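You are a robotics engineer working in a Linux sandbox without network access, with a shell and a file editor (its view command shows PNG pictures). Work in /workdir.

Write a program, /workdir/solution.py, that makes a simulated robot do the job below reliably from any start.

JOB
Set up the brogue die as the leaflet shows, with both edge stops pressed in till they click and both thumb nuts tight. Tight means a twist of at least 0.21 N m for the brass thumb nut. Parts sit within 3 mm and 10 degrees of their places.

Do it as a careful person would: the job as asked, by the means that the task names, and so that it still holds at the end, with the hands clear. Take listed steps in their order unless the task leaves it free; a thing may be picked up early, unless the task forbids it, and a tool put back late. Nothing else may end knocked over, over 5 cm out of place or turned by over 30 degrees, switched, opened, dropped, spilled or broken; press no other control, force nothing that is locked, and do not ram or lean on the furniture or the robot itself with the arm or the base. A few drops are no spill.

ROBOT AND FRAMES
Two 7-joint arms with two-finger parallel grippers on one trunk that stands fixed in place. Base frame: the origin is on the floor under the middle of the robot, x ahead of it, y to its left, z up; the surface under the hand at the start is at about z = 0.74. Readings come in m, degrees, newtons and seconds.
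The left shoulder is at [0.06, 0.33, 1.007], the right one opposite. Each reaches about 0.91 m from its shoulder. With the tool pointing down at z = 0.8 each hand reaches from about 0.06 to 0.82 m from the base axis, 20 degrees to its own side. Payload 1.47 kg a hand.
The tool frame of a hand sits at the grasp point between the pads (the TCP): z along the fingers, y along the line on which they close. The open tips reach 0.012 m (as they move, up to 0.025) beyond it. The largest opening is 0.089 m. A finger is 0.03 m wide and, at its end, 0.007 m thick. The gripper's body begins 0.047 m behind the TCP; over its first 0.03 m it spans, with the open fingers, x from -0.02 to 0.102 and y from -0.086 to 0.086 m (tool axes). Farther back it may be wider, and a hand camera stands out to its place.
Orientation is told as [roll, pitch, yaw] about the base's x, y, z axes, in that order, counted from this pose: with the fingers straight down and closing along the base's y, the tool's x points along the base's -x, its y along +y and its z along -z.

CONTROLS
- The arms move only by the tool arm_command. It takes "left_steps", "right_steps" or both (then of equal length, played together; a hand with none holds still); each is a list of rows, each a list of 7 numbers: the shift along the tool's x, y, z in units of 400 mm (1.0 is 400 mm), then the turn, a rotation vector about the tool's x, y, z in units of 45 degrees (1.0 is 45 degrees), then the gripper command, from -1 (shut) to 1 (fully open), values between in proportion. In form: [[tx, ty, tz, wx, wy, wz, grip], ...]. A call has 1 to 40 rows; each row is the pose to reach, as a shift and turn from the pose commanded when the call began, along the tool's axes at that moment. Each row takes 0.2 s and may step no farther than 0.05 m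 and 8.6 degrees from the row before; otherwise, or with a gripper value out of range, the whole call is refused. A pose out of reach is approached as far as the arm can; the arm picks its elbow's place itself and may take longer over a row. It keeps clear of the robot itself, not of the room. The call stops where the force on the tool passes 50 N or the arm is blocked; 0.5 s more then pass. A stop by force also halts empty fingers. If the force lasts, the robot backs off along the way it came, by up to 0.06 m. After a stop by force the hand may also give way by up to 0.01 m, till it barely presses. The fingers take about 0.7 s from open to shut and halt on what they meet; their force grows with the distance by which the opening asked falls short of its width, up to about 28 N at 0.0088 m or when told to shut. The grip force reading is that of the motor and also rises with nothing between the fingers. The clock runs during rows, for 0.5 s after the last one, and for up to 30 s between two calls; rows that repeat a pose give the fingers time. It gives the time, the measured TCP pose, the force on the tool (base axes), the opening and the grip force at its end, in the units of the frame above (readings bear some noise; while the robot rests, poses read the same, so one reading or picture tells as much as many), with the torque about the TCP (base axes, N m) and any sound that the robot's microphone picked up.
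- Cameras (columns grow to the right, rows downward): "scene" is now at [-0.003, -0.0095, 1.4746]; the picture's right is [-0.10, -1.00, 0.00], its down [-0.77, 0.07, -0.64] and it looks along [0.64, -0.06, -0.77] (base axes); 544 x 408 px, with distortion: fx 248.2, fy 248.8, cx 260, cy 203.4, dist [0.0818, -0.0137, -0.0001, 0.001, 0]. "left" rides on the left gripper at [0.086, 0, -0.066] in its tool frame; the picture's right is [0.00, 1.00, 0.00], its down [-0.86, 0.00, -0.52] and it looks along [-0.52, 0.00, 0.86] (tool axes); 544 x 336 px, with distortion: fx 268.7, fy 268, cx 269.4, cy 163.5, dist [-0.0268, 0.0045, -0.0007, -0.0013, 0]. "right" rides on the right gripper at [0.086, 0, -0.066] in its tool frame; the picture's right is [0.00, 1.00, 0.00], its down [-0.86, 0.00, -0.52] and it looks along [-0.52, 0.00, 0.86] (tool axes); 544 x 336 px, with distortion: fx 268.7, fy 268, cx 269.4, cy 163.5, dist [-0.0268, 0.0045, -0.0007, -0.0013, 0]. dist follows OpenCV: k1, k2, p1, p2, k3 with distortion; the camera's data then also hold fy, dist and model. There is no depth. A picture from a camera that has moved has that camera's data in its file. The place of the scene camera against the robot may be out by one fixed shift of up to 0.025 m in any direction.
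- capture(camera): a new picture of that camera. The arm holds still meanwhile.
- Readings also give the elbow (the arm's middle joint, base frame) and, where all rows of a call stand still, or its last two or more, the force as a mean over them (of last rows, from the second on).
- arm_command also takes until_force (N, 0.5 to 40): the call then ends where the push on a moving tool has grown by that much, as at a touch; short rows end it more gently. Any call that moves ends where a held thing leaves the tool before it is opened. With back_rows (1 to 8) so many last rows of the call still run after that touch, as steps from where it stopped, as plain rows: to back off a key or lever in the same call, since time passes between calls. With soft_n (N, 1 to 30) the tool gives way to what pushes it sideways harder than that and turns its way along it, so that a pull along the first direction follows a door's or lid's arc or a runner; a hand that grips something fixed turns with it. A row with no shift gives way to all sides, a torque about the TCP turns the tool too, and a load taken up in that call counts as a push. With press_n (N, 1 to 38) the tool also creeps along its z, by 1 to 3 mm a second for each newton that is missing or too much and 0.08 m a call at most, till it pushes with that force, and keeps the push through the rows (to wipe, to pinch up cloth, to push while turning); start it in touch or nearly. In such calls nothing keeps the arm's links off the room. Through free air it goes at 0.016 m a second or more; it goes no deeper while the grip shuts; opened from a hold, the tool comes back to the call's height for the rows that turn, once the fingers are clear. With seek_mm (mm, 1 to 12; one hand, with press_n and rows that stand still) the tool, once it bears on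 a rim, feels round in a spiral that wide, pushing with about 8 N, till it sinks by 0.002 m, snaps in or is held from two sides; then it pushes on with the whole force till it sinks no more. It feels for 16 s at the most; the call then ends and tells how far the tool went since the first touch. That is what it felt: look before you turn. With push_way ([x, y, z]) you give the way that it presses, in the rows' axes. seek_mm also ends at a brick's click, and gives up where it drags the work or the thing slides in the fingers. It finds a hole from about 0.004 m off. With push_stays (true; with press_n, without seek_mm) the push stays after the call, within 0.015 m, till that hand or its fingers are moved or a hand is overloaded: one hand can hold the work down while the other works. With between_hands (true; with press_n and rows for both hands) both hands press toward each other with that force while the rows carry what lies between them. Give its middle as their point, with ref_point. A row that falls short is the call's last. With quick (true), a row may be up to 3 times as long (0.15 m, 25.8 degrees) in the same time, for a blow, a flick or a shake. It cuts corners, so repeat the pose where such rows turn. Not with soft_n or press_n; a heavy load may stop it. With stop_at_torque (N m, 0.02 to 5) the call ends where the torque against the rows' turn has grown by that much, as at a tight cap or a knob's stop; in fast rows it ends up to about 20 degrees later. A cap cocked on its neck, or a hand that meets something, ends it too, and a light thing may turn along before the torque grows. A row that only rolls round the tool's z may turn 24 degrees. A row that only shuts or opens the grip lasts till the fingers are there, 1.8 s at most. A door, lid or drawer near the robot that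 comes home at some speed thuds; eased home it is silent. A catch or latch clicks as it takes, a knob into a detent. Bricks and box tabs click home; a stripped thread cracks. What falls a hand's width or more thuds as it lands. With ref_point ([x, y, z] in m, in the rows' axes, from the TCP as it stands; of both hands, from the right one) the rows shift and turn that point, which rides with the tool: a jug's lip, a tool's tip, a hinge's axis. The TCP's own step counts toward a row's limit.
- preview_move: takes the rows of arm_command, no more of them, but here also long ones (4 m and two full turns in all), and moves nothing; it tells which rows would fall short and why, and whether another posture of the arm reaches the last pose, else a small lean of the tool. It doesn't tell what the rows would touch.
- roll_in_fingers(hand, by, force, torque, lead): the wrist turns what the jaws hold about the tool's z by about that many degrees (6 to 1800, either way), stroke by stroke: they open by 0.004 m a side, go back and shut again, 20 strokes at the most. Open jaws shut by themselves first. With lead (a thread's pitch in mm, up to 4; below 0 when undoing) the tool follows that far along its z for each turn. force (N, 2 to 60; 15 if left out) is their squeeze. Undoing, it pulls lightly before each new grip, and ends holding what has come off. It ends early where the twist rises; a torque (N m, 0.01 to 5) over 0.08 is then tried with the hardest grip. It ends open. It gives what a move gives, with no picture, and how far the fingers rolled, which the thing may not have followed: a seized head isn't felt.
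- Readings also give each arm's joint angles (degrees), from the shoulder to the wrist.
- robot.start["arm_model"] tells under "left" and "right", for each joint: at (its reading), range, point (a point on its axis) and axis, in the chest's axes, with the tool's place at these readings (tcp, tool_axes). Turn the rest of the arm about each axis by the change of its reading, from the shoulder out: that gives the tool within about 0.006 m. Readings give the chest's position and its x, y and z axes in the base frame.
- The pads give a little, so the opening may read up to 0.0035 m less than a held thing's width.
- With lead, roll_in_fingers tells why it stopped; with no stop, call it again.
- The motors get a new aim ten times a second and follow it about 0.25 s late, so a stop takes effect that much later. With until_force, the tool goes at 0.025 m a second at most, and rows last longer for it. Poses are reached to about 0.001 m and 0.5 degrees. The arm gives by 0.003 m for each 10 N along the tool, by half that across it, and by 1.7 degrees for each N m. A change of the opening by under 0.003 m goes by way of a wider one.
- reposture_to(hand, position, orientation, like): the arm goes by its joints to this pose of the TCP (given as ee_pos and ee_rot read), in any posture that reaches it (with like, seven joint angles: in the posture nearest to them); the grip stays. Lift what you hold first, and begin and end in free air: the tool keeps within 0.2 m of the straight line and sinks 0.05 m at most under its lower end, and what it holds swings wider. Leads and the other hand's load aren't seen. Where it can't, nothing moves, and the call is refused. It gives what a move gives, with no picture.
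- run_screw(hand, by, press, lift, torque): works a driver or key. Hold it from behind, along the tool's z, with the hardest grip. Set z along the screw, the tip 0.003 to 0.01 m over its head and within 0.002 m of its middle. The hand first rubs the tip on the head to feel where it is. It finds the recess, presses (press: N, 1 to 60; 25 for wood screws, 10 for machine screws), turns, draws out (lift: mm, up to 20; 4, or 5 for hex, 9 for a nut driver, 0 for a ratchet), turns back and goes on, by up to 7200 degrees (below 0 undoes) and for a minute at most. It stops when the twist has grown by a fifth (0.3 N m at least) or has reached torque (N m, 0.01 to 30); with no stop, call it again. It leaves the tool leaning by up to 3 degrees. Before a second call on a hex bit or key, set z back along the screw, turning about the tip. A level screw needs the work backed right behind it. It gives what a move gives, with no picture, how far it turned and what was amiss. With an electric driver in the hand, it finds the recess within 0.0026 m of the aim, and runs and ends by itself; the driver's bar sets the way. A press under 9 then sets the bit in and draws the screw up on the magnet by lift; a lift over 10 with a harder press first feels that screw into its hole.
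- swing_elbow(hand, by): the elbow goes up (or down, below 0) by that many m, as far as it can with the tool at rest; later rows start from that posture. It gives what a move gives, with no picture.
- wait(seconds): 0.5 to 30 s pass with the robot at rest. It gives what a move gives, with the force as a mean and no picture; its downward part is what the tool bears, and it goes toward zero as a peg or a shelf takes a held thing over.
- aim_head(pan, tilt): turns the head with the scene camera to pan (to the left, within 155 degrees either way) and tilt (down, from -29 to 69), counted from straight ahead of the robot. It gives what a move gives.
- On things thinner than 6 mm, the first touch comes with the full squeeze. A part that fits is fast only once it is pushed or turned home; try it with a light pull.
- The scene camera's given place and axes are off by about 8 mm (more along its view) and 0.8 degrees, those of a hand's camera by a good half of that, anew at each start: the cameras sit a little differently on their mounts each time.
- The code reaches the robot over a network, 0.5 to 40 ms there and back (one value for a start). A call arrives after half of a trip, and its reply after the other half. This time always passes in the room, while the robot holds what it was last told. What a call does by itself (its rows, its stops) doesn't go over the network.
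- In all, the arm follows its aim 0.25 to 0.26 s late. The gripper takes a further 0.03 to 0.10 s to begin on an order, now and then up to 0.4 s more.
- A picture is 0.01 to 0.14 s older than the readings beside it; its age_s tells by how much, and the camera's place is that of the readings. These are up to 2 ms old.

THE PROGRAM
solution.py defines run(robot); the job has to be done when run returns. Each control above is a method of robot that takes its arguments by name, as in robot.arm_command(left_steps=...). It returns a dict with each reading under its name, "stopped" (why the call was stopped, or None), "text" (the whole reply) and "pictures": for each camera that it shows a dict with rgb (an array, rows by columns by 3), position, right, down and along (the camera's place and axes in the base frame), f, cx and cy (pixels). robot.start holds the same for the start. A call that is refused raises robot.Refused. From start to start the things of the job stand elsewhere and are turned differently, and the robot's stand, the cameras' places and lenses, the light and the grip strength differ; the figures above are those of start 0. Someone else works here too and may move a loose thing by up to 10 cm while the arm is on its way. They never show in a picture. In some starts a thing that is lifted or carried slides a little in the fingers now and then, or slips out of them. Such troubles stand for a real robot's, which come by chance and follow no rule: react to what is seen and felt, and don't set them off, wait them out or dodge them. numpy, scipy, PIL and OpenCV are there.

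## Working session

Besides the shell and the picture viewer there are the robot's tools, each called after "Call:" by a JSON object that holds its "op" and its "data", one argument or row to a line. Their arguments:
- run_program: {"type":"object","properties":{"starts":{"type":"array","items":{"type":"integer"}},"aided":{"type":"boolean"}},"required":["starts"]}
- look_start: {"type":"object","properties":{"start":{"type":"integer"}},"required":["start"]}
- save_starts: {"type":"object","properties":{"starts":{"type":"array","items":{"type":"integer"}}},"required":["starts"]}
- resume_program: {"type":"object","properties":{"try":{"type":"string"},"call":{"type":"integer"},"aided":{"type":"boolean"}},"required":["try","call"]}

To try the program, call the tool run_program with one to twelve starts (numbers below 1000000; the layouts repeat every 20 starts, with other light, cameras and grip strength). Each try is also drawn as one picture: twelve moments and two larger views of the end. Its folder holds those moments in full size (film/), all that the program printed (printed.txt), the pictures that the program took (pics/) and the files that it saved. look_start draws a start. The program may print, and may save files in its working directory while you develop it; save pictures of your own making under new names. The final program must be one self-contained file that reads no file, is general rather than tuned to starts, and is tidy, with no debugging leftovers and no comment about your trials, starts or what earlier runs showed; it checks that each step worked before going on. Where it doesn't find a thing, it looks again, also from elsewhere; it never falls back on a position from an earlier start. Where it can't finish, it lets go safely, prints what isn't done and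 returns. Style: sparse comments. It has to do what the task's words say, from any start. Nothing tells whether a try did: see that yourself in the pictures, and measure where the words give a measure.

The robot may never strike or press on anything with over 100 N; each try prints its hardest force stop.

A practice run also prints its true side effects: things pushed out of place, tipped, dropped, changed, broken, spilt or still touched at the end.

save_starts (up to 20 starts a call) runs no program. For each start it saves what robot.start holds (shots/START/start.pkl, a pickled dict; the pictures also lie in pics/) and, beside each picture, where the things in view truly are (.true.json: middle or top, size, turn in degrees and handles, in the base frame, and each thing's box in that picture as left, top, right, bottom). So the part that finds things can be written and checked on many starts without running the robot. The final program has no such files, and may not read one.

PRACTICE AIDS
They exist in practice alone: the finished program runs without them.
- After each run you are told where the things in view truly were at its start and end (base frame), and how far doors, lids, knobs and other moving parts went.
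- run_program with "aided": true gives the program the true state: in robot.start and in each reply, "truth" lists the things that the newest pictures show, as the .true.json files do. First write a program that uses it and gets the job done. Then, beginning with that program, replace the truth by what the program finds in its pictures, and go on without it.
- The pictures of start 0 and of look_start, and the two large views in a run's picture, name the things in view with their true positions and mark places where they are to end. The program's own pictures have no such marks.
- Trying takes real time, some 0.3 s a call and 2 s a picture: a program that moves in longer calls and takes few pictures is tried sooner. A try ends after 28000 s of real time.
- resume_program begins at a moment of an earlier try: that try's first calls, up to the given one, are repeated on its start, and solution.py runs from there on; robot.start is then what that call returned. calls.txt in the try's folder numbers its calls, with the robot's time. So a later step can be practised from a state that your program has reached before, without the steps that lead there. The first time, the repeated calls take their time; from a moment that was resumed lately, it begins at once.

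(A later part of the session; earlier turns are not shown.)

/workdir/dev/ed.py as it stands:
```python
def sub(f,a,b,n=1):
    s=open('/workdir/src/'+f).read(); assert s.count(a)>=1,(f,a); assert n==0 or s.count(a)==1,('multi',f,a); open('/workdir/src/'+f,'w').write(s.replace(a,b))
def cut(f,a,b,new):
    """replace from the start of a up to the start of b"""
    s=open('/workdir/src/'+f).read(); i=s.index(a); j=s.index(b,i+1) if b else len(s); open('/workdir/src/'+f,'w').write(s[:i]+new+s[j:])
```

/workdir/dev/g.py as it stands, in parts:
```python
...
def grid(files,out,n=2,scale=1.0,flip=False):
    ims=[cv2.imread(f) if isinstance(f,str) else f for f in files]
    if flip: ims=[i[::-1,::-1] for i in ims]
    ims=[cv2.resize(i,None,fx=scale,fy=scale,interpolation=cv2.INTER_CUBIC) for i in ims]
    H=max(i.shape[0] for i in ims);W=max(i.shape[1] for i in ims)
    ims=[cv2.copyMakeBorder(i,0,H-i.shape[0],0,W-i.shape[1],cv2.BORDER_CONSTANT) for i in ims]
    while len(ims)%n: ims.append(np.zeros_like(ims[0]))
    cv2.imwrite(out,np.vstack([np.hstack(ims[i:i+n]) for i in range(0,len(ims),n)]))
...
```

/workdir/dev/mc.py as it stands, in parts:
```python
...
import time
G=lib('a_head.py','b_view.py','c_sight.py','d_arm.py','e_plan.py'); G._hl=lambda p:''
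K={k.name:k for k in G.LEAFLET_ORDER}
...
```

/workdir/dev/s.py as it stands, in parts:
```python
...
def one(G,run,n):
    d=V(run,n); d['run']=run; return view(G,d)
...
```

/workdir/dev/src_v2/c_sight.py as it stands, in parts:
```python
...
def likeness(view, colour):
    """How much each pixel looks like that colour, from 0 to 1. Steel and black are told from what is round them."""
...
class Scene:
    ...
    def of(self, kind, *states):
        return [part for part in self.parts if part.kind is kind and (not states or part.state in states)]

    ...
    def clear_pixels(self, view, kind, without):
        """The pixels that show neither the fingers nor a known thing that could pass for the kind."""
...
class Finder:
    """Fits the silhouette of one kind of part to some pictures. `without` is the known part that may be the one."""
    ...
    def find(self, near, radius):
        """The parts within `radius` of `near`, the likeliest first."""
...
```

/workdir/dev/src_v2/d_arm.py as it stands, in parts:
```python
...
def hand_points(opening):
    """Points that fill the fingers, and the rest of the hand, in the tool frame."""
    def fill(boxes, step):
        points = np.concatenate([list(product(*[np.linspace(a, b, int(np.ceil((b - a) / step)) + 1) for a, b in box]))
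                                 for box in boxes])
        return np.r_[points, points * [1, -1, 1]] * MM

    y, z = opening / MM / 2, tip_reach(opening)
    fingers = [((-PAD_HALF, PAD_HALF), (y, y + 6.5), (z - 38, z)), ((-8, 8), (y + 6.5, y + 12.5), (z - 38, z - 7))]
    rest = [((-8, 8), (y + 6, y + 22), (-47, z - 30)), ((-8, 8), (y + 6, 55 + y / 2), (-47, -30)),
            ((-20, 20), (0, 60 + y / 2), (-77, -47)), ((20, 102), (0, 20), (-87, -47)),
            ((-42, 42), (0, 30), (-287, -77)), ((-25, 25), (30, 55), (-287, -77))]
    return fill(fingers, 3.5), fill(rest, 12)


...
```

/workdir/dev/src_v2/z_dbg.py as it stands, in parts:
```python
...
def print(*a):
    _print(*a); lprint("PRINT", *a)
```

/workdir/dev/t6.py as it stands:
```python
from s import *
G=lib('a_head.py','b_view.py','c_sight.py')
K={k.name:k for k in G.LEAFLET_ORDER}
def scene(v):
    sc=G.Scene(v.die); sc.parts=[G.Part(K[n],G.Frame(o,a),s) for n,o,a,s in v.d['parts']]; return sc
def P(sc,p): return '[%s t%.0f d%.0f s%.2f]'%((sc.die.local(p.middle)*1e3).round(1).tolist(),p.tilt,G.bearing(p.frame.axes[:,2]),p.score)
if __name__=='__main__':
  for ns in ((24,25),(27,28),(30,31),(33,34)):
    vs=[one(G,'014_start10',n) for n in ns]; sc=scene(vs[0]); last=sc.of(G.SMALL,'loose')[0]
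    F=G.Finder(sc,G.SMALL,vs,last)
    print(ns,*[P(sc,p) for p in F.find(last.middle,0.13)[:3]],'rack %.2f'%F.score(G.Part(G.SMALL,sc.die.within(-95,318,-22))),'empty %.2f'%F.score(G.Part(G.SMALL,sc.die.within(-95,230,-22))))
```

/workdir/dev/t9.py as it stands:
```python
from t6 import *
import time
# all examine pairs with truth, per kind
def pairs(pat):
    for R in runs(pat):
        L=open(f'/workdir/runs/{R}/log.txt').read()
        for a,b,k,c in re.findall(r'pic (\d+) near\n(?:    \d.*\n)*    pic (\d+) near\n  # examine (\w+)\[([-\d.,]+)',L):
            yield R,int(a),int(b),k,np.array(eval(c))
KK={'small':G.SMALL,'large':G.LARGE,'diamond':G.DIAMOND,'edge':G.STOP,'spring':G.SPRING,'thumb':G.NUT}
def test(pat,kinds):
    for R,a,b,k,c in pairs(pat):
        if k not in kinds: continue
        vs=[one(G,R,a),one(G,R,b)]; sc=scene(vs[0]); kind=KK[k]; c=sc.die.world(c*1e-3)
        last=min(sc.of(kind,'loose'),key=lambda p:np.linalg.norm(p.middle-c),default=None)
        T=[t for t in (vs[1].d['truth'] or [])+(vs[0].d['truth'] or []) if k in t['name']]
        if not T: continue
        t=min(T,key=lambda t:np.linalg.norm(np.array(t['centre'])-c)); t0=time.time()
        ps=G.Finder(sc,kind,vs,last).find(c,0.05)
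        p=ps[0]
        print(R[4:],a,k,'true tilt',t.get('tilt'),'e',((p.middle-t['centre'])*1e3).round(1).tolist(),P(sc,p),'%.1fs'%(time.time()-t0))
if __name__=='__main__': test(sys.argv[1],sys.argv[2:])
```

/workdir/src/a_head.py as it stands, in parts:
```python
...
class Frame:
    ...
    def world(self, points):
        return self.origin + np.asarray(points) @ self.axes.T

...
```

Call:
{"op": "run_program", "data": {
  "starts": [41,43],
  "aided": true
}}

```text
start 41: the program ran to its end; ended at 515 s after 226 calls; force stops 0; side effects: none; picture: runs/018_start41/film.png
truly, at the start (base frame, m): large punch middle [0.54, 0.244, 0.778], turned -90.0 degrees; large punch middle [0.595, 0.2, 0.778], turned -90.0 degrees; large punch middle [0.65, 0.288, 0.778], turned -90.0 degrees; large punch middle [0.65, 0.156, 0.778], turned -90.0 degrees; small punch middle [0.54, 0.288, 0.778], turned -90.0 degrees; small punch middle [0.54, 0.2, 0.778], turned -90.0 degrees; small punch middle [0.595, 0.244, 0.778], turned -90.0 degrees; small punch middle [0.595, 0.156, 0.778], turned -90.0 degrees; small punch middle [0.65, 0.244, 0.778], turned -90.0 degrees; small punch middle [0.65, 0.2, 0.778], turned -90.0 degrees; diamond punch middle [0.54, 0.156, 0.778], turned -90.0 degrees; diamond punch middle [0.595, 0.288, 0.778], turned -90.0 degrees; blue stripper plate middle [0.515, -0.03, 0.768], turned -90.0 degrees; red rubber spring middle [0.443, -0.161, 0.754], turned -163.0 degrees; red rubber spring middle [0.713, -0.368, 0.768], turned 123.0 degrees; brass thumb nut middle [0.555, -0.211, 0.762], turned 135.0 degrees
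truly, at the end (base frame, m): large punch middle [0.54, 0.244, 0.778], turned -90.0 degrees; large punch middle [0.595, 0.2, 0.778], turned -90.0 degrees; large punch middle [0.65, 0.288, 0.778], turned -90.0 degrees; large punch middle [0.65, 0.156, 0.778], turned -90.0 degrees; small punch middle [0.54, 0.288, 0.778], turned -90.0 degrees; small punch middle [0.427, 0.129, 0.764], turned -75.0 degrees; small punch middle [0.595, 0.244, 0.778], turned -90.0 degrees; small punch middle [0.595, 0.156, 0.778], turned -90.0 degrees; small punch middle [0.65, 0.244, 0.778], turned -90.0 degrees; diamond punch middle [0.54, 0.156, 0.778], turned -90.0 degrees; diamond punch middle [0.595, 0.288, 0.778], turned -90.0 degrees; blue stripper plate middle [0.515, -0.03, 0.768], turned -90.0 degrees; red rubber spring middle [0.443, -0.161, 0.754], turned -163.0 degrees; red rubber spring middle [0.424, -0.35, 0.754], turned 154.0 degrees; brass thumb nut middle [0.555, -0.211, 0.762], turned 135.0 degrees; yellow edge stop middle [0.426, -0.111, 0.767], turned -90.0 degrees
no plan
no plan
no plan
no plan
no plan
no plan
no plan
no plan
no plan
The die is set up: punches in, edge stops clicked, plate on its springs, thumb nuts tight.

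start 43: the program ran to its end; ended at 579 s after 238 calls; force stops 1, the hardest at 50 N; side effects: none; picture: runs/018_start43/film.png
truly, at the start (base frame, m): large punch middle [0.59, 0.194, 0.778], turned -90.0 degrees; large punch middle [0.645, 0.15, 0.778], turned -90.0 degrees; large punch middle [0.7, 0.238, 0.778], turned -90.0 degrees; large punch middle [0.7, 0.106, 0.778], turned -90.0 degrees; small punch middle [0.59, 0.238, 0.778], turned -90.0 degrees; small punch middle [0.59, 0.15, 0.778], turned -90.0 degrees; small punch middle [0.645, 0.194, 0.778], turned -90.0 degrees; small punch middle [0.645, 0.106, 0.778], turned -90.0 degrees; small punch middle [0.7, 0.194, 0.778], turned -90.0 degrees; small punch middle [0.7, 0.15, 0.778], turned -90.0 degrees; diamond punch middle [0.59, 0.106, 0.778], turned -90.0 degrees; diamond punch middle [0.645, 0.238, 0.778], turned -90.0 degrees; blue stripper plate middle [0.565, -0.08, 0.768], turned -90.0 degrees; red rubber spring middle [0.527, -0.429, 0.768], turned 66.0 degrees; red rubber spring middle [0.813, -0.248, 0.768], turned 92.0 degrees; brass thumb nut middle [0.489, -0.225, 0.748], turned -103.0 degrees
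truly, at the end (base frame, m): large punch middle [0.59, 0.194, 0.778], turned -90.0 degrees; large punch middle [0.645, 0.15, 0.778], turned -90.0 degrees; large punch middle [0.7, 0.238, 0.778], turned -90.0 degrees; large punch middle [0.7, 0.106, 0.778], turned -90.0 degrees; small punch middle [0.59, 0.238, 0.778], turned -90.0 degrees; small punch middle [0.59, 0.15, 0.778], turned 179.0 degrees; small punch middle [0.645, 0.194, 0.778], turned -90.0 degrees; small punch middle [0.645, 0.106, 0.778], turned -90.0 degrees; small punch middle [0.7, 0.194, 0.778], turned -90.0 degrees; small punch middle [0.7, 0.15, 0.778], turned -90.0 degrees; diamond punch middle [0.59, 0.106, 0.778], turned -90.0 degrees; diamond punch middle [0.645, 0.238, 0.778], turned -90.0 degrees; blue stripper plate middle [0.565, -0.08, 0.768], turned -90.0 degrees; red rubber spring middle [0.475, -0.398, 0.754], turned 81.0 degrees; red rubber spring middle [0.813, -0.248, 0.768], turned 92.0 degrees; brass thumb nut middle [0.489, -0.225, 0.748], turned -103.0 degrees
no plan
no plan
no plan
no plan
mishap small punch it slipped out of the fingers
mishap small punch it did not go in
no plan
no plan
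no plan
no plan
The die is set up: punches in, edge stops clicked, plate on its springs, thumb nuts tight.
```

```bash
cd /workdir; cat dev/mc1.txt dev/mc2.txt; for r in 41 43; do echo == $r; grep -v "survey\|stored" runs/018_start$r/log.txt | grep "#\|PRINT" | cut -c1-150 | tail -n +3 | head -70; done
```

```text
spring {'uS': 37, '>uS': 12, 'X': 1, '_uS': 10} 10.0s 24:25,104,101
large {'_R': 25, 'R': 21, '>R': 14} 6.8s
diamond {'_R': 19, 'R': 30, '>R': 9, 'X': 2} 3.7s 28:59,-21,101 28:-52,149,179
== 41
  # examine thumb[-219.0,-180.9,-28.0 tilt0 dir0 s0.79 loose]
  # plan lay right cost 14 h15 l-20 -> h-70 l70 [-247. -168.  -21.] open 44.0 20 True
  # sees thumb[-219.0,-180.9,-28.0 tilt0 dir0 s0.79 loose] 0.91
  # examine thumb[-237.3,-155.6,-21.0 tilt90 dir110 s0.46 loose]
PRINT no plan
  # examine thumb[-237.6,-155.7,-21.0 tilt90 dir105 s0.43 loose]
  # search thumb[-237.1,-155.8,-21.0 tilt90 dir108 s0.49 loose] thumb[-0.0,-115.0,51.0 tilt0 dir0 s0.00 seated] thumb[0.0,115.0,51.0 tilt0 dir0 s0.00 
  # examine thumb[-237.3,-155.6,-21.0 tilt90 dir108 s0.46 loose]
  # RIGHT thumb[-237.3,-155.6,-21.0 tilt90 dir108 s0.46 loose]
  # plan lay right cost 37 h108 l-14 -> h-0 l76 [ -90. -240.  -22.] open 44.0 1 True
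  # sees thumb[-237.3,-155.6,-21.0 tilt90 dir108 s0.46 loose] 0.93
  # examine thumb[-90.8,-238.9,-14.0 tilt0 dir0 s0.61 loose]
PRINT no plan
PRINT no plan
PRINT no plan
  # plan shift left cost 21 h-15 l0 -> h-0 l0 [-210.  160.  -36.] open 19.0 127 True
  # examine small[-208.7,159.1,-11.5 tilt0 dir0 s0.66 loose] small[-151.4,98.4,-6.7 tilt98 dir-92 s0.50 loose] small[-151.5,59.1,-3.8 tilt90 dir95 s0.
  # SCOOP 75 small[-208.7,159.1,-11.5 tilt0 dir0 s0.66 loose]
PRINT no plan
  # examine small[-208.7,158.9,-11.5 tilt0 dir0 s0.63 loose] small[-151.2,60.9,-8.2 tilt103 dir91 s0.45 loose] small[-151.6,92.6,-7.6 tilt100 dir-92 s
PRINT no plan
PRINT no plan
  # plan shift right cost 38 h0 l0 -> h-0 l0 [-210.  -80.  -36.] open 23.0 95 True
  # examine edge[-209.1,-80.4,-9.0 tilt0 dir0 s0.77 loose] edge[-190.7,-93.0,-18.3 tilt90 dir146 s0.23 loose] edge[-215.5,-57.0,-29.5 tilt90 dir-72 s0
  # examine spring[78.5,-337.9,-8.0 tilt0 dir0 s0.99 loose]
PRINT no plan
  # examine spring[78.4,-338.1,-8.0 tilt0 dir0 s0.98 loose]
  # SCOOP 30 spring[78.4,-338.1,-8.0 tilt0 dir0 s0.98 loose]
PRINT no plan
  # examine spring[78.3,-337.9,-8.0 tilt0 dir0 s0.98 loose]
  # SCOOP 90 spring[78.3,-337.9,-8.0 tilt0 dir0 s0.98 loose]
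  # plan shift right cost 29 h-30 l0 -> h-0 l0 [-210. -320.  -36.] open 31.0 48 True
  # sees spring[78.3,-337.9,-8.0 tilt0 dir0 s0.98 loose] 1.00
  # examine spring[-210.8,-320.0,-22.0 tilt0 dir0 s0.98 loose]
PRINT The die is set up: punches in, edge stops clicked, plate on its springs, thumb nuts tight.
== 43
  # examine thumb[101.7,-341.8,-14.0 tilt0 dir0 s0.88 loose]
  # plan lay right cost 17 h45 l60 -> h-0 l-30 [-218. -240.  -21.] open 44.0 7 True
  # sees thumb[101.7,-341.8,-14.0 tilt0 dir0 s0.88 loose] 0.85
  # examine thumb[-233.7,-241.6,-28.0 tilt0 dir0 s0.93 loose]
PRINT no plan
  # examine thumb[-233.5,-241.6,-28.0 tilt0 dir0 s0.92 loose]
PRINT no plan
PRINT no plan
PRINT no plan
  # plan shift left cost 17 h-15 l0 -> h-0 l0 [-210.  240.  -36.] open 19.0 127 True
PRINT mishap small punch it slipped out of the fingers
  # examine small[-213.1,265.5,-31.8 tilt90 dir93 s0.52 loose] small[-214.1,283.0,-31.8 tilt90 dir91 s0.31 loose] small[-174.6,315.2,-22.0 tilt90 dir-
  # SCOOP 75 small[-213.1,265.5,-31.8 tilt90 dir93 s0.52 loose]
  # plan shift left cost 28 h15 l0 -> h-0 l0 [-210.  240.  -36.] open 59.0 153 True
  # examine small[-211.5,240.2,-31.8 tilt90 dir75 s0.58 loose] small[-174.4,310.1,-22.0 tilt90 dir95 s0.30 loose] small[-174.4,285.2,-22.0 tilt90 dir-
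  # RIGHT small[-211.5,240.2,-31.8 tilt90 dir75 s0.58 loose]
  # plan store left cost 21 h75 l0 -> h-0 l90 [-95. 230. -14.] open 18.5 9 True
PRINT mishap small punch it did not go in
  # examine small[-210.0,240.4,-31.8 tilt90 dir75 s0.46 loose] small[-214.2,224.9,-31.8 tilt90 dir-106 s0.42 loose] small[-152.2,106.8,-3.8 tilt90 dir
  # RIGHT small[-210.0,240.4,-31.8 tilt90 dir75 s0.46 loose]
  # plan store left cost 30 h75 l-14 -> h-0 l76 [-95. 230. -14.] open 18.5 9 True
PRINT no plan
PRINT no plan
  # plan shift right cost 39 h0 l0 -> h-0 l0 [-210.  -80.  -36.] open 23.0 87 True
  # examine edge[-209.6,-81.2,-9.0 tilt0 dir0 s0.77 loose] edge[-211.1,-55.7,-29.5 tilt90 dir-84 s0.22 loose] edge[-194.5,-96.1,-29.5 tilt90 dir-45 s0
  # examine spring[-157.9,-348.8,-8.0 tilt0 dir0 s0.99 loose]
PRINT no plan
  # examine spring[-157.7,-349.0,-8.0 tilt0 dir0 s0.99 loose]
  # SCOOP 30 spring[-157.7,-349.0,-8.0 tilt0 dir0 s0.99 loose]
PRINT no plan
  # examine spring[-157.8,-348.9,-8.0 tilt0 dir0 s0.97 loose]
  # SCOOP 90 spring[-157.8,-348.9,-8.0 tilt0 dir0 s0.97 loose]
  # plan shift right cost 17 h-15 l0 -> h-0 l0 [-210. -320.  -36.] open 31.0 100 True
  # sees spring[-157.8,-348.9,-8.0 tilt0 dir0 s0.97 loose] 1.00
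  # examine spring[-210.1,-318.7,-22.0 tilt0 dir0 s0.97 loose]
PRINT The die is set up: punches in, edge stops clicked, plate on its springs, thumb nuts tight.
```

```bash
cd /workdir; L=runs/018_start43/log.txt; a=$(grep -n "plan shift left cost 17" $L | cut -d: -f1); b=$(grep -n "plan shift right cost 39" $L | cut -d: -f1); sed -n "${a},${b}p" $L | cut -c1-220 | head -90
```

```text
  # plan shift left cost 17 h-15 l0 -> h-0 l0 [-210.  240.  -36.] open 19.0 127 True
    120 l 14 t293 p 601.5,147.6,835.2 h-15 l-0 e -0.1,0.7,-0.1 a0.3 F 0.3,0.0,0.3 T0.01 w19.0/19.0 q9,-6,51,7  
    121 l 9 t295 p 601.4,146.7,800.6 h-15 l-0 e -0.2,-0.2,0.3 a0.3 F 0.4,0.3,-0.7 T0.02 w19.0/19.0 q8,-6,46,8 until=8 
    122 l 2 t296 p 601.4,146.7,800.7 h-15 l-0 e -0.2,-0.2,0.4 a0.3 F -0.2,0.5,0.8 T0.06 w8.6/0.0 q8,-6,46,8  
    123 l 18 t301 p 487.2,159.6,813.4 h-0 l0 e 0.5,-0.5,1.8 a0.2 F -1.2,-0.4,3.2 T0.00 w0.0/0.0 q9,-3,38,24  
PRINT mishap small punch it slipped out of the fingers
    124 l 2 t302 p 487.6,159.7,813.5 h-0 l0 e 0.9,-0.4,1.9 a0.3 F -0.1,1.1,2.1 T0.01 w19.4/19.0 q9,-4,38,24  
    125 l 7 t304 p 486.4,160.2,843.2 h-0 l0 e -0.3,0.1,-0.4 a0.2 F -0.5,1.1,0.0 T-0.02 w19.1/19.0 q10,-2,43,23  
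    126 l 12 t307 p 402.5,130.1,884.3 h-22 l35 e -1.3,0.4,-0.7 a0.2 F 0.7,0.3,0.2 T0.01 w88.8/89.0 q16,-13,-4,21  
    pic 036 near
    128 l 6 t308 p 444.7,231.4,885.4 h-22 l35 e -0.9,-0.1,0.4 a0.2 F 0.2,0.9,-0.4 T0.00 w88.8/89.0 q-26,-16,-4,-1  
    pic 037 near
  # examine small[-213.1,265.5,-31.8 tilt90 dir93 s0.52 loose] small[-214.1,283.0,-31.8 tilt90 dir91 s0.31 loose] small[-174.6,315.2,-22.0 tilt90 dir-95 s0.30 loose]
  # SCOOP 75 small[-213.1,265.5,-31.8 tilt90 dir93 s0.52 loose]
  # plan shift left cost 28 h15 l0 -> h-0 l0 [-210.  240.  -36.] open 59.0 153 True
    131 l 15 t320 p 476.1,187.1,799.9 h15 l-0 e 0.1,0.5,-0.2 a0.3 F -0.6,0.4,0.5 T0.01 w58.7/59.0 q-3,1,35,33  
    132 l 9 t322 p 475.9,186.7,765.2 h15 l-0 e -0.1,0.1,0.1 a0.3 F 0.3,0.4,-0.3 T0.02 w58.7/59.0 q-2,1,29,33 until=8 
    133 l 2 t324 p 475.9,186.8,765.3 h15 l-0 e -0.1,0.2,0.2 a0.3 F -0.1,0.4,0.3 T0.00 w48.4/0.0 q-2,1,29,33  
    134 l 18 t328 p 475.1,158.6,790.2 h0 l0 e 0.2,-1.5,-0.1 a0.2 F 0.2,0.4,0.2 T0.00 w48.4/0.0 q-0,0,34,23  
    135 l 9 t330 p 474.6,160.0,765.3 h0 l0 e -0.3,-0.1,10.0 a0.2 F 0.8,-0.4,0.8 T-0.01 w48.4/0.0 q-0,0,30,23 until=4 ['stopped in row 8 (left): touch']
    136 l 2 t331 p 474.6,159.9,765.3 h0 l0 e -0.3,-0.2,0.0 a0.2 F 0.4,0.1,0.1 T0.00 w52.6/52.5 q-0,0,30,22  
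    137 l 7 t333 p 474.2,160.0,797.3 h0 l0 e -0.7,-0.1,0.0 a0.2 F 0.0,-0.1,0.3 T0.01 w52.6/52.5 q-0,0,35,23  
    138 l 14 t336 p 403.3,130.9,884.5 h-22 l35 e 0.1,0.9,-0.5 a0.2 F -0.3,-0.7,0.2 T-0.01 w88.7/89.0 q14,-25,-4,30  
    pic 038 near
    140 l 6 t338 p 442.2,232.5,884.0 h-22 l35 e -2.8,0.7,-1.0 a0.2 F -0.1,-0.1,0.2 T-0.02 w88.7/89.0 q-29,-27,-4,7  
    141 l 3 t339 p 446.0,231.0,885.8 h-22 l35 e 1.0,-0.8,0.8 a0.2 F 0.6,0.7,0.2 T0.00 w88.7/89.0 q-29,-26,-3,7  
    pic 039 near
  # examine small[-211.5,240.2,-31.8 tilt90 dir75 s0.58 loose] small[-174.4,310.1,-22.0 tilt90 dir95 s0.30 loose] small[-174.4,285.2,-22.0 tilt90 dir-95 s0.28 loose]
  # RIGHT small[-211.5,240.2,-31.8 tilt90 dir75 s0.58 loose]
  # plan store left cost 21 h75 l0 -> h-0 l90 [-95. 230. -14.] open 18.5 9 True
    144 l 21 t350 p 477.5,165.0,801.1 h75 l0 e 2.8,0.3,1.2 a0.1 F 0.1,0.2,-0.6 T-0.01 w18.7/18.5 q13,-5,36,100  
    145 l 3 t352 p 474.7,164.2,800.0 h75 l0 e 0.0,-0.5,0.1 a0.1 F 0.5,0.1,-0.1 T-0.03 w18.7/18.5 q13,-5,35,100  
    146 l 9 t354 p 474.3,163.6,765.0 h75 l0 e -0.4,-1.1,0.1 a0.1 F -0.1,-0.3,2.3 T0.01 w18.7/18.5 q12,-7,30,102 until=8 
    147 l 2 t356 p 474.3,163.5,764.8 h75 l0 e -0.4,-1.2,-0.1 a0.2 F 0.2,-0.7,2.4 T0.04 w8.7/0.0 q12,-7,30,102  
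    148 l 30 t362 p 569.7,148.8,814.4 h-0 l90 e 0.5,-1.2,-0.4 a0.1 F 0.1,0.1,-0.4 T0.01 w8.7/0.0 q9,-149,88,173  
    149 l 6 t364 p 569.5,149.3,795.0 h-0 l90 e 0.3,-0.7,2.2 a0.2 F -0.1,0.1,1.0 T-0.02 w8.7/0.0 q9,-149,90,174 until=8 ['stopped in row 6 (left): touch']
    150 l 2 t381 p 564.2,150.0,793.3 h-2 l89 e -5.0,-0.0,-1.7 a2.0 F -2.9,-2.5,8.3 T0.25 w8.7/0.0 q9,-152,89,174 press=8 seek_=4 ['the left tool went since the first touch: [-0.0054, 0.0009, -0.0008]']
    151 l 3 t382 p 571.4,153.1,796.7 h-0 l90 e 2.2,3.1,-0.6 a0.5 F 1.5,0.1,2.8 T-0.06 w8.7/0.0 q9,-150,91,174  
    152 l 4 t383 p 571.6,153.1,796.6 h-0 l90 e 2.4,3.1,15.2 a0.5 F -0.4,0.4,1.8 T-0.03 w8.7/0.0 q9,-151,91,174 until=8 ['stopped in row 1 (left): touch']
    153 l 2 t401 p 573.7,154.1,795.3 h-4 l90 e 4.5,4.1,-1.3 a4.4 F 0.6,0.5,0.3 T-0.04 w8.7/0.0 q7,-157,90,175 press=8 seek_=7 ['the left tool went since the first touch: [0.0013, 0.0024, 0.0003]', 'stops so far: 1, the h
    154 l 3 t402 p 569.4,151.2,799.6 h0 l90 e 0.2,1.2,0.3 a0.4 F 1.2,0.5,-0.5 T0.00 w8.7/0.0 q10,-150,91,173  ['stops so far: 1, the hardest at 50 N']
    155 l 5 t404 p 571.6,151.4,795.7 h0 l90 e 2.4,1.4,15.2 a0.3 F 0.8,0.3,1.3 T-0.03 w8.7/0.0 q10,-150,91,173 until=8 ['stops so far: 1, the hardest at 50 N', 'stopped in row 3 (left): touch']
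PRINT mishap small punch it did not go in
    156 l 30 t410 p 475.5,165.4,789.7 h75 l0 e 0.8,0.7,-0.2 a0.5 F -0.2,0.1,-0.7 T0.03 w8.7/0.0 q14,-6,33,101  ['stops so far: 1, the hardest at 50 N']
    157 l 3 t411 p 475.2,165.2,789.7 h75 l0 e 0.5,0.5,-0.2 a0.5 F -0.2,-0.7,0.2 T-0.01 w8.7/0.0 q14,-6,33,101  ['stops so far: 1, the hardest at 50 N']
    158 l 9 t413 p 474.8,163.5,765.2 h75 l0 e 0.1,-1.2,10.3 a0.5 F -0.4,0.6,0.1 T0.00 w8.7/0.0 q13,-8,29,103 until=4 ['stops so far: 1, the hardest at 50 N', 'stopped in row 8 (left): touch']
    159 l 2 t415 p 473.9,164.0,765.5 h75 l0 e -0.8,-0.7,0.3 a0.5 F -0.5,0.4,0.4 T0.00 w18.8/18.5 q13,-8,29,103  ['stops so far: 1, the hardest at 50 N']
    160 l 7 t416 p 474.6,164.2,797.0 h75 l0 e -0.1,-0.5,-0.2 a0.6 F -0.4,0.1,1.1 T-0.01 w18.8/18.5 q14,-6,34,101  ['stops so far: 1, the hardest at 50 N']
    161 l 22 t421 p 392.7,110.3,884.5 h-25 l35 e -1.7,-0.3,-0.5 a0.5 F 0.4,-1.3,0.3 T-0.01 w89.1/89.0 q12,-40,-4,43  ['stops so far: 1, the hardest at 50 N']
    pic 040 near
    163 l 6 t423 p 440.3,210.1,884.7 h-25 l35 e -1.3,0.2,-0.3 a0.5 F 0.4,-0.1,-0.5 T-0.01 w89.1/89.0 q-32,-40,-4,18  ['stops so far: 1, the hardest at 50 N']
    pic 041 near
  # examine small[-210.0,240.4,-31.8 tilt90 dir75 s0.46 loose] small[-214.2,224.9,-31.8 tilt90 dir-106 s0.42 loose] small[-152.2,106.8,-3.8 tilt90 dir-97 s0.35 loose]
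  # RIGHT small[-210.0,240.4,-31.8 tilt90 dir75 s0.46 loose]
  # plan store left cost 30 h75 l-14 -> h-0 l76 [-95. 230. -14.] open 18.5 9 True
    166 l 22 t435 p 474.7,163.6,803.6 h75 l-14 e -1.0,0.5,0.8 a0.6 F 0.5,-0.6,0.0 T0.01 w18.2/18.5 q-9,26,37,71  ['stops so far: 1, the hardest at 50 N']
    167 l 3 t436 p 476.2,162.2,802.4 h75 l-14 e 0.5,-0.9,-0.4 a0.6 F -0.7,-0.2,0.3 T0.02 w18.2/18.5 q-9,26,37,71  ['stops so far: 1, the hardest at 50 N']
    168 l 9 t439 p 476.4,161.7,768.1 h75 l-14 e 0.7,-1.4,0.3 a0.5 F -1.8,0.5,3.6 T0.04 w18.9/18.5 q-10,32,33,66 until=8 ['stops so far: 1, the hardest at 50 N']
    169 l 2 t440 p 476.7,162.7,768.2 h75 l-14 e 1.0,-0.4,0.4 a0.4 F -0.7,0.1,2.0 T0.00 w8.7/0.0 q-10,32,33,66  ['stops so far: 1, the hardest at 50 N']
    170 l 30 t446 p 566.6,148.5,812.0 h0 l76 e 0.3,-1.5,-1.2 a0.3 F -0.5,0.4,0.7 T0.01 w8.7/0.0 q-12,-145,61,175  ['stops so far: 1, the hardest at 50 N']
    171 l 3 t447 p 566.4,149.9,813.5 h0 l76 e 0.1,-0.1,0.3 a0.4 F 0.4,-0.1,0.0 T0.05 w8.7/0.0 q-12,-145,60,175  ['stops so far: 1, the hardest at 50 N']
    172 l 6 t449 p 566.3,151.0,791.5 h0 l76 e 0.0,1.0,0.3 a0.3 F 0.5,0.0,0.0 T-0.02 w8.7/0.0 q-6,-146,64,176 until=8 ['stops so far: 1, the hardest at 50 N']
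    173 l 3 t450 p 566.0,149.8,791.5 h0 l76 e -0.3,-0.2,0.3 a0.3 F -0.2,-0.2,0.2 T0.01 w8.7/0.0 q-6,-146,64,176  ['stops so far: 1, the hardest at 50 N']
    174 l 3 t451 p 566.3,150.0,783.7 h0 l76 e 0.0,-0.0,0.5 a0.4 F -0.1,0.6,-0.4 T0.01 w8.7/0.0 q-4,-146,66,176 until=8 ['stops so far: 1, the hardest at 50 N']
    175 l 2 t453 p 566.3,150.0,783.7 h0 l76 e 0.0,-0.0,0.5 a0.4 F -0.2,0.3,0.7 T-0.01 w11.9/12.0 q-4,-146,66,176  ['stops so far: 1, the hardest at 50 N']
    176 l 7 t454 p 565.9,150.5,815.7 h0 l76 e -0.4,0.5,0.5 a0.4 F 0.0,0.2,0.8 T-0.02 w11.6/12.0 q-5,-146,62,173  ['stops so far: 1, the hardest at 50 N']
    177 l 6 t456 p 565.2,150.2,876.3 h0 l77 e -1.1,0.2,-0.7 a0.5 F -0.8,0.9,0.0 T-0.01 w88.8/89.0 q-5,-144,55,166  ['stops so far: 1, the hardest at 50 N']
    178 l 8 t458 p 477.9,332.5,1045.7 h-0 l77 e -2.2,2.3,-1.3 a0.5 F -0.9,0.4,-0.8 T0.01 w88.8/89.0 q-29,-159,17,141  ['stops so far: 1, the hardest at 50 N']
    179 l -1 t462 p 449.6,330.0,1027.8 h-0 l0 e -0.5,-0.2,0.8 a0.2 F 0.5,0.3,-1.1 T0.02 w88.8/89.0 q-1,-0,72,0  ['stops so far: 1, the hardest at 50 N']
    180 l 9 t465 p 521.7,114.7,887.5 h-19 l35 e 1.5,-1.0,1.0 a0.1 F 0.0,-0.4,0.2 T-0.02 w88.8/89.0 q18,-53,0,52  ['stops so far: 1, the hardest at 50 N']
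    pic 042 near
    182 l 6 t467 p 557.5,220.9,887.7 h-19 l35 e 1.9,1.1,1.2 a0.1 F -0.1,-0.2,0.3 T0.01 w88.8/89.0 q69,17,-3,-23  ['stops so far: 1, the hardest at 50 N']
    pic 043 near
  # examine small[-95.0,230.0,2.5 tilt0 dir0 s0.67 stored] small[-176.0,180.4,-31.8 tilt90 dir-89 s0.45 loose] small[-176.1,160.0,-31.8 tilt90 dir-87 s0.41 loose]
PRINT no plan
    184 l 3 t476 p 557.5,220.8,887.7 h-19 l35 e 1.9,1.0,1.2 a0.1 F 0.4,0.2,-0.3 T-0.02 w88.8/89.0 q69,17,-3,-23  ['stops so far: 1, the hardest at 50 N']
    185 l 7 t478 p 478.4,329.2,1046.9 h-19 l35 e -1.7,-1.0,-0.1 a0.1 F -0.6,0.5,0.5 T-0.04 w88.8/89.0 q27,48,47,-56  ['stops so far: 1, the hardest at 50 N']
    186 l -1 t480 p 450.1,330.0,1026.7 h-0 l-0 e 0.0,-0.2,-0.3 a0.3 F -0.2,0.3,-0.1 T0.01 w88.8/89.0 q0,0,73,-0  ['stops so far: 1, the hardest at 50 N']
    187 l 6 t482 p 398.7,410.1,1067.9 h-0 l-0 e -1.4,-0.1,0.9 a0.3 F -0.4,-0.7,-0.5 T-0.04 w88.8/89.0 q-7,-3,81,-11  ['stops so far: 1, the hardest at 50 N']
    188 r 11 t484 p 678.3,-365.2,884.7 h2 l35 e 1.6,-0.4,-0.3 a0.2 F 0.3,0.5,-0.3 T-0.02 w88.5/89.0 q4,20,3,-23  ['stops so far: 1, the hardest at 50 N']
    pic 044 near
    190 r 6 t486 p 672.6,-256.1,886.2 h2 l35 e -0.5,-1.3,1.2 a0.2 F -0.7,-0.3,-0.2 T0.02 w88.5/89.0 q-17,10,3,-1  ['stops so far: 1, the hardest at 50 N']
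    pic 045 near
  # examine edge[45.0,-228.0,5.0 tilt0 dir0 s1.16 stored] edge[49.3,-207.8,-3.5 tilt90 dir-101 s0.24 loose] edge[53.3,-246.9,-3.5 tilt90 dir114 s0.22 loose]
  # SCOOP 45 edge[45.0,-228.0,5.0 tilt0 dir0 s1.16 stored]
PRINT no plan
    192 r 6 t491 p 679.3,-365.3,886.8 h2 l35 e 2.6,-0.5,1.8 a0.2 F 0.4,0.8,0.3 T-0.03 w88.5/89.0 q4,19,4,-22  ['stops so far: 1, the hardest at 50 N']
    193 r 3 t492 p 676.5,-365.5,884.0 h2 l35 e -0.2,-0.7,-1.0 a0.2 F 0.2,0.1,0.5 T-0.03 w88.5/89.0 q4,19,3,-23  ['stops so far: 1, the hardest at 50 N']
    pic 046 near
    195 r 6 t494 p 672.8,-254.1,883.9 h2 l35 e -0.3,0.7,-1.1 a0.2 F -0.7,0.2,0.0 T-0.04 w88.5/89.0 q-16,9,2,0  ['stops so far: 1, the hardest at 50 N']
```

```bash
cd /workdir/dev; python - <<'E'
from ed import *
sub('d_arm.py','''((-25, 25), (30, 55), (-287, -77))]''','''((-25, 25), (30, 55), (-287, -77)),
            ((-58, 58), (0, 40), (-287, -215))]''')
E
cat ov.py; python - <<'E'
from t6 import *
ims=[]
for R,n in (('018_start43',40),('018_start43',41),('018_start43',42)):
    v=one(G,R,n); sc=scene(v); m=G.likeness(v,'steel'); c=sc.clear_pixels(v,G.SMALL,sc.of(G.SMALL,'loose')[0])
    ims+=[v.rgb[...,::-1].copy(),np.dstack([m*255*c,m*255*c,m*255*c+(1-c)*(60+m*120)]).astype(np.uint8)]
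grid(ims,'/workdir/dev/v.png',2)
E
```

```text
from t6 import *
def overlay(R,n,kind=None,scale=1.0,like=False):
    v=one(G,R,n); sc=scene(v); im=v.rgb[...,::-1].copy()
    if like:
        k=kind; last=(sc.of(k,'loose') or [None])
        last=min(last,key=lambda p:0 if p is None else np.linalg.norm(p.middle-sc.die.origin))
        im=cv2.cvtColor((G.likeness(v,k.colour)*200*(.5+.5*sc.clear_pixels(v,k,last))+55*sc.clear_pixels(v,k,last)).astype(np.uint8),cv2.COLOR_GRAY2BGR)
    im=cv2.resize(im,None,fx=scale,fy=scale,interpolation=cv2.INTER_CUBIC)
    for p in sc.parts:
        if p.kind is kind and v.sees(p.middle,-20):
            for q in v.pixels(G.outline(p.kind,p.middle[None],p.frame.axes[:,2][None],v.position,0)[0][0]): cv2.circle(im,tuple(int(round((t+.5)*scale-.5)) for t in q),1,(0,255,0),-1)
    cv2.putText(im,R+' '+v.d['name'],(3,14),0,.5,(0,255,255)); return im
```

View /workdir/dev/v.png

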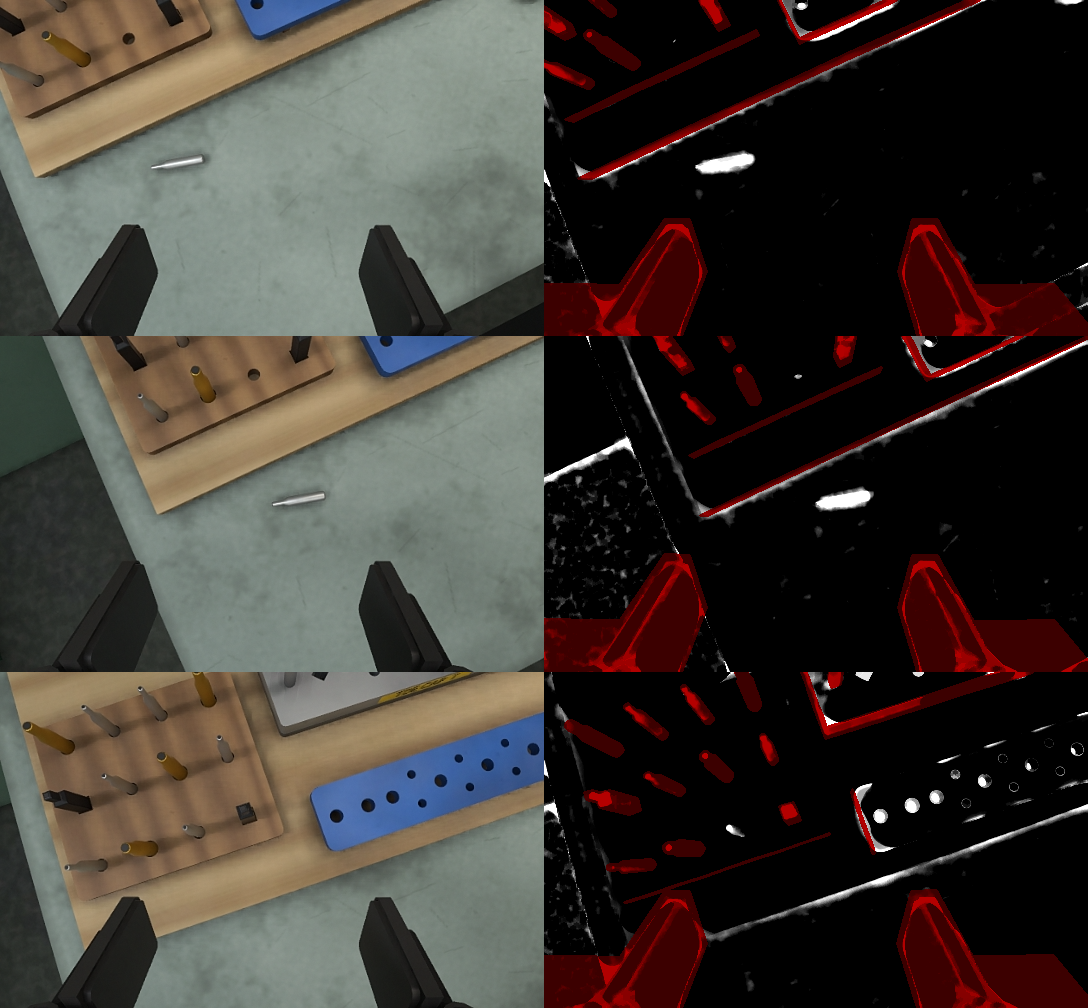

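```bash
cd /workdir/dev; cat > t13.py <<'E'
from t9 import *
# true lying/loose punch score against the best false one, in every examine pair that shows a loose drab punch
def cases():
    for pat in ('014','015','016','018'):
        for R,a,b,k,c in pairs(pat):
            if k in('small','diamond'): yield R,a,b,k,c
for R,a,b,k,c in cases():
    vs=[one(G,R,a),one(G,R,b)]; sc=scene(vs[0]); kind=KK[k]; c=sc.die.world(c*1e-3)
    last=min(sc.of(kind,'loose'),key=lambda p:np.linalg.norm(p.middle-c),default=None)
    T=[t for t in (vs[1].d['truth'] or [])+(vs[0].d['truth'] or []) if k in t['name']]
    ps=G.Finder(sc,kind,vs,last).find(c,0.13)
    tr=[p for p in ps if T and min(np.linalg.norm(p.middle-t['centre']) for t in T)<.004]
    fa=[p for p in ps if not T or min(np.linalg.norm(p.middle-t['centre']) for t in T)>.03]
    print(R,a,k,'true',*[P(sc,p) for p in tr[:1]],'false',*[P(sc,p) for p in fa[:1]],flush=True)
E
python t13.py; cat t.py | head -30
```

```text
014_start10 24 small true [[-95.0, 318.0, 2.5] t0 d0 s0.69] false [[-176.2, 192.0, -31.8] t90 d-88 s0.36]
014_start10 27 small true false [[-5.0, 91.1, 9.3] t77 d93 s0.31]
014_start10 30 small true [[-216.3, 176.9, -11.5] t0 d0 s0.62] false [[-152.8, 91.5, -2.6] t90 d95 s0.37]
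014_start10 33 small true [[-216.5, 177.2, -11.5] t0 d0 s0.65] false [[-151.5, 95.0, -4.7] t95 d-92 s0.39]
014_start10 36 small true [[-216.5, 177.1, -11.5] t0 d0 s0.64] false [[-151.8, 73.9, -2.6] t90 d93 s0.38]
014_start10 39 small true [[-216.3, 177.2, -11.5] t0 d0 s0.59] false [[-152.8, 95.6, -2.6] t90 d-95 s0.37]
014_start10 42 small true [[-216.3, 177.1, -11.5] t0 d0 s0.55] false [[-152.6, 88.3, -2.6] t90 d-95 s0.38]
014_start10 45 small true [[-216.4, 177.0, -11.5] t0 d0 s0.55] false [[-152.9, 75.6, -2.6] t90 d-96 s0.37]
014_start10 48 small true [[-216.6, 177.0, -11.5] t0 d0 s0.62] false [[-151.8, 100.5, -2.6] t90 d-93 s0.38]
014_start10 51 small true [[-216.4, 176.9, -11.5] t0 d0 s0.58] false [[-152.8, 70.2, -2.6] t90 d96 s0.40]
014_start10 54 small true [[-216.5, 176.8, -11.5] t0 d0 s0.60] false [[-152.8, 71.3, -2.6] t90 d96 s0.36]
014_start10 57 small true [[-216.3, 177.1, -11.5] t0 d0 s0.58] false [[-152.7, 81.1, -2.6] t90 d-95 s0.40]
014_start10 60 small true [[-216.4, 177.0, -11.5] t0 d0 s0.60] false [[-152.6, 74.8, -2.6] t90 d95 s0.38]
014_start10 63 small true [[-216.4, 177.3, -11.5] t0 d0 s0.59] false [[-151.2, 97.0, -5.2] t97 d-91 s0.44]
015_start10 35 diamond true [[-0.0, 88.0, 10.0] t0 d0 s0.93] false [[111.7, 30.7, -16.5] t90 d-94 s0.23]
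016_start29 34 diamond true [[-0.0, -88.0, 10.0] t0 d0 s1.00] false [[130.8, -76.9, -16.5] t90 d103 s0.22]
018_start41 36 small true false [[-176.7, 140.7, -31.8] t90 d-89 s0.39]
018_start41 38 small true false [[-176.0, 177.9, -31.8] t90 d-88 s0.40]
018_start41 40 small true false [[-176.3, 180.9, -31.8] t90 d-88 s0.39]
018_start41 42 small true [[-208.7, 159.1, -11.5] t0 d0 s0.66] false [[-151.4, 98.4, -6.7] t98 d-92 s0.50]
018_start41 44 small true [[-208.7, 158.9, -11.5] t0 d0 s0.63] false [[-151.2, 60.9, -8.2] t103 d91 s0.45]
018_start43 30 small true false [[-176.0, 181.6, -31.8] t90 d-89 s0.45]
018_start43 32 small true false [[-176.2, 182.9, -31.8] t90 d-89 s0.47]
018_start43 34 small true false [[-176.3, 181.0, -31.8] t90 d-88 s0.43]
018_start43 36 small true [[-213.1, 265.5, -31.8] t90 d93 s0.52] false [[-174.6, 315.2, -22.0] t90 d-95 s0.30]
018_start43 38 small true [[-211.5, 240.2, -31.8] t90 d75 s0.58] false [[-174.4, 310.1, -22.0] t90 d95 s0.30]
018_start43 40 small true [[-210.0, 240.4, -31.8] t90 d75 s0.58] false [[-174.4, 331.7, -22.0] t90 d-96 s0.25]
018_start43 42 small true [[-95.0, 230.0, 2.5] t0 d0 s0.79] false [[-176.0, 180.4, -31.8] t90 d-89 s0.45]
from s import *
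import time
G=lib('a_head.py','b_view.py','c_sight.py')
K={'small punch':G.SMALL,'large punch':G.LARGE,'diamond punch':G.DIAMOND,'red rubber spring':G.SPRING,'brass thumb nut':G.NUT}
def scene_from(v,skip):
    sc=G.Scene(v.die); sc.parts.append(G.Part(G.PLATE,v.die.within(-120,0,-12,90)))
    for h in G.STOP.store: sc.parts.append(G.Part(G.STOP,G.Frame(v.die.at(*h,-22),v.die.axes),'stored'))
    for t in v.d['truth']:
        if 'punch' in t['name'] and t['tilt']<10 and t is not skip: sc.parts.append(G.Part.along(K[t['name']],np.array(t['centre']),G.UP,0))
    return sc
for r in runs('012'):
    vs=views(G,r,'near')
    log=[l.split() for l in open(f'/workdir/runs/{r}/log.txt') if re.match(r'[a-z]+ punch -?[0-9.]+,',l)]
    for l,a,b in zip(log,vs[::2],vs[1::2]):
        k=K[l[0]+' punch']; c=a.die.world(np.array(eval(l[2]))*1e-3)
        sc=scene_from(a,None); t0=time.time()
        ps=G.Finder(sc,k,[a,b]).find(c,0.03)
        print(r[4:],l[0],l[2],'tilt',l[3],'yaw',l[4],'|',' '.join('e%s t%.0f d%.0f s%.2f'%(((p.middle-c)*1e3).round(1).tolist(),p.tilt,G.bearing(p.frame.axes[:,2]),p.score) for p in ps[:2]),'%.1fs'%(time.time()-t0))
```

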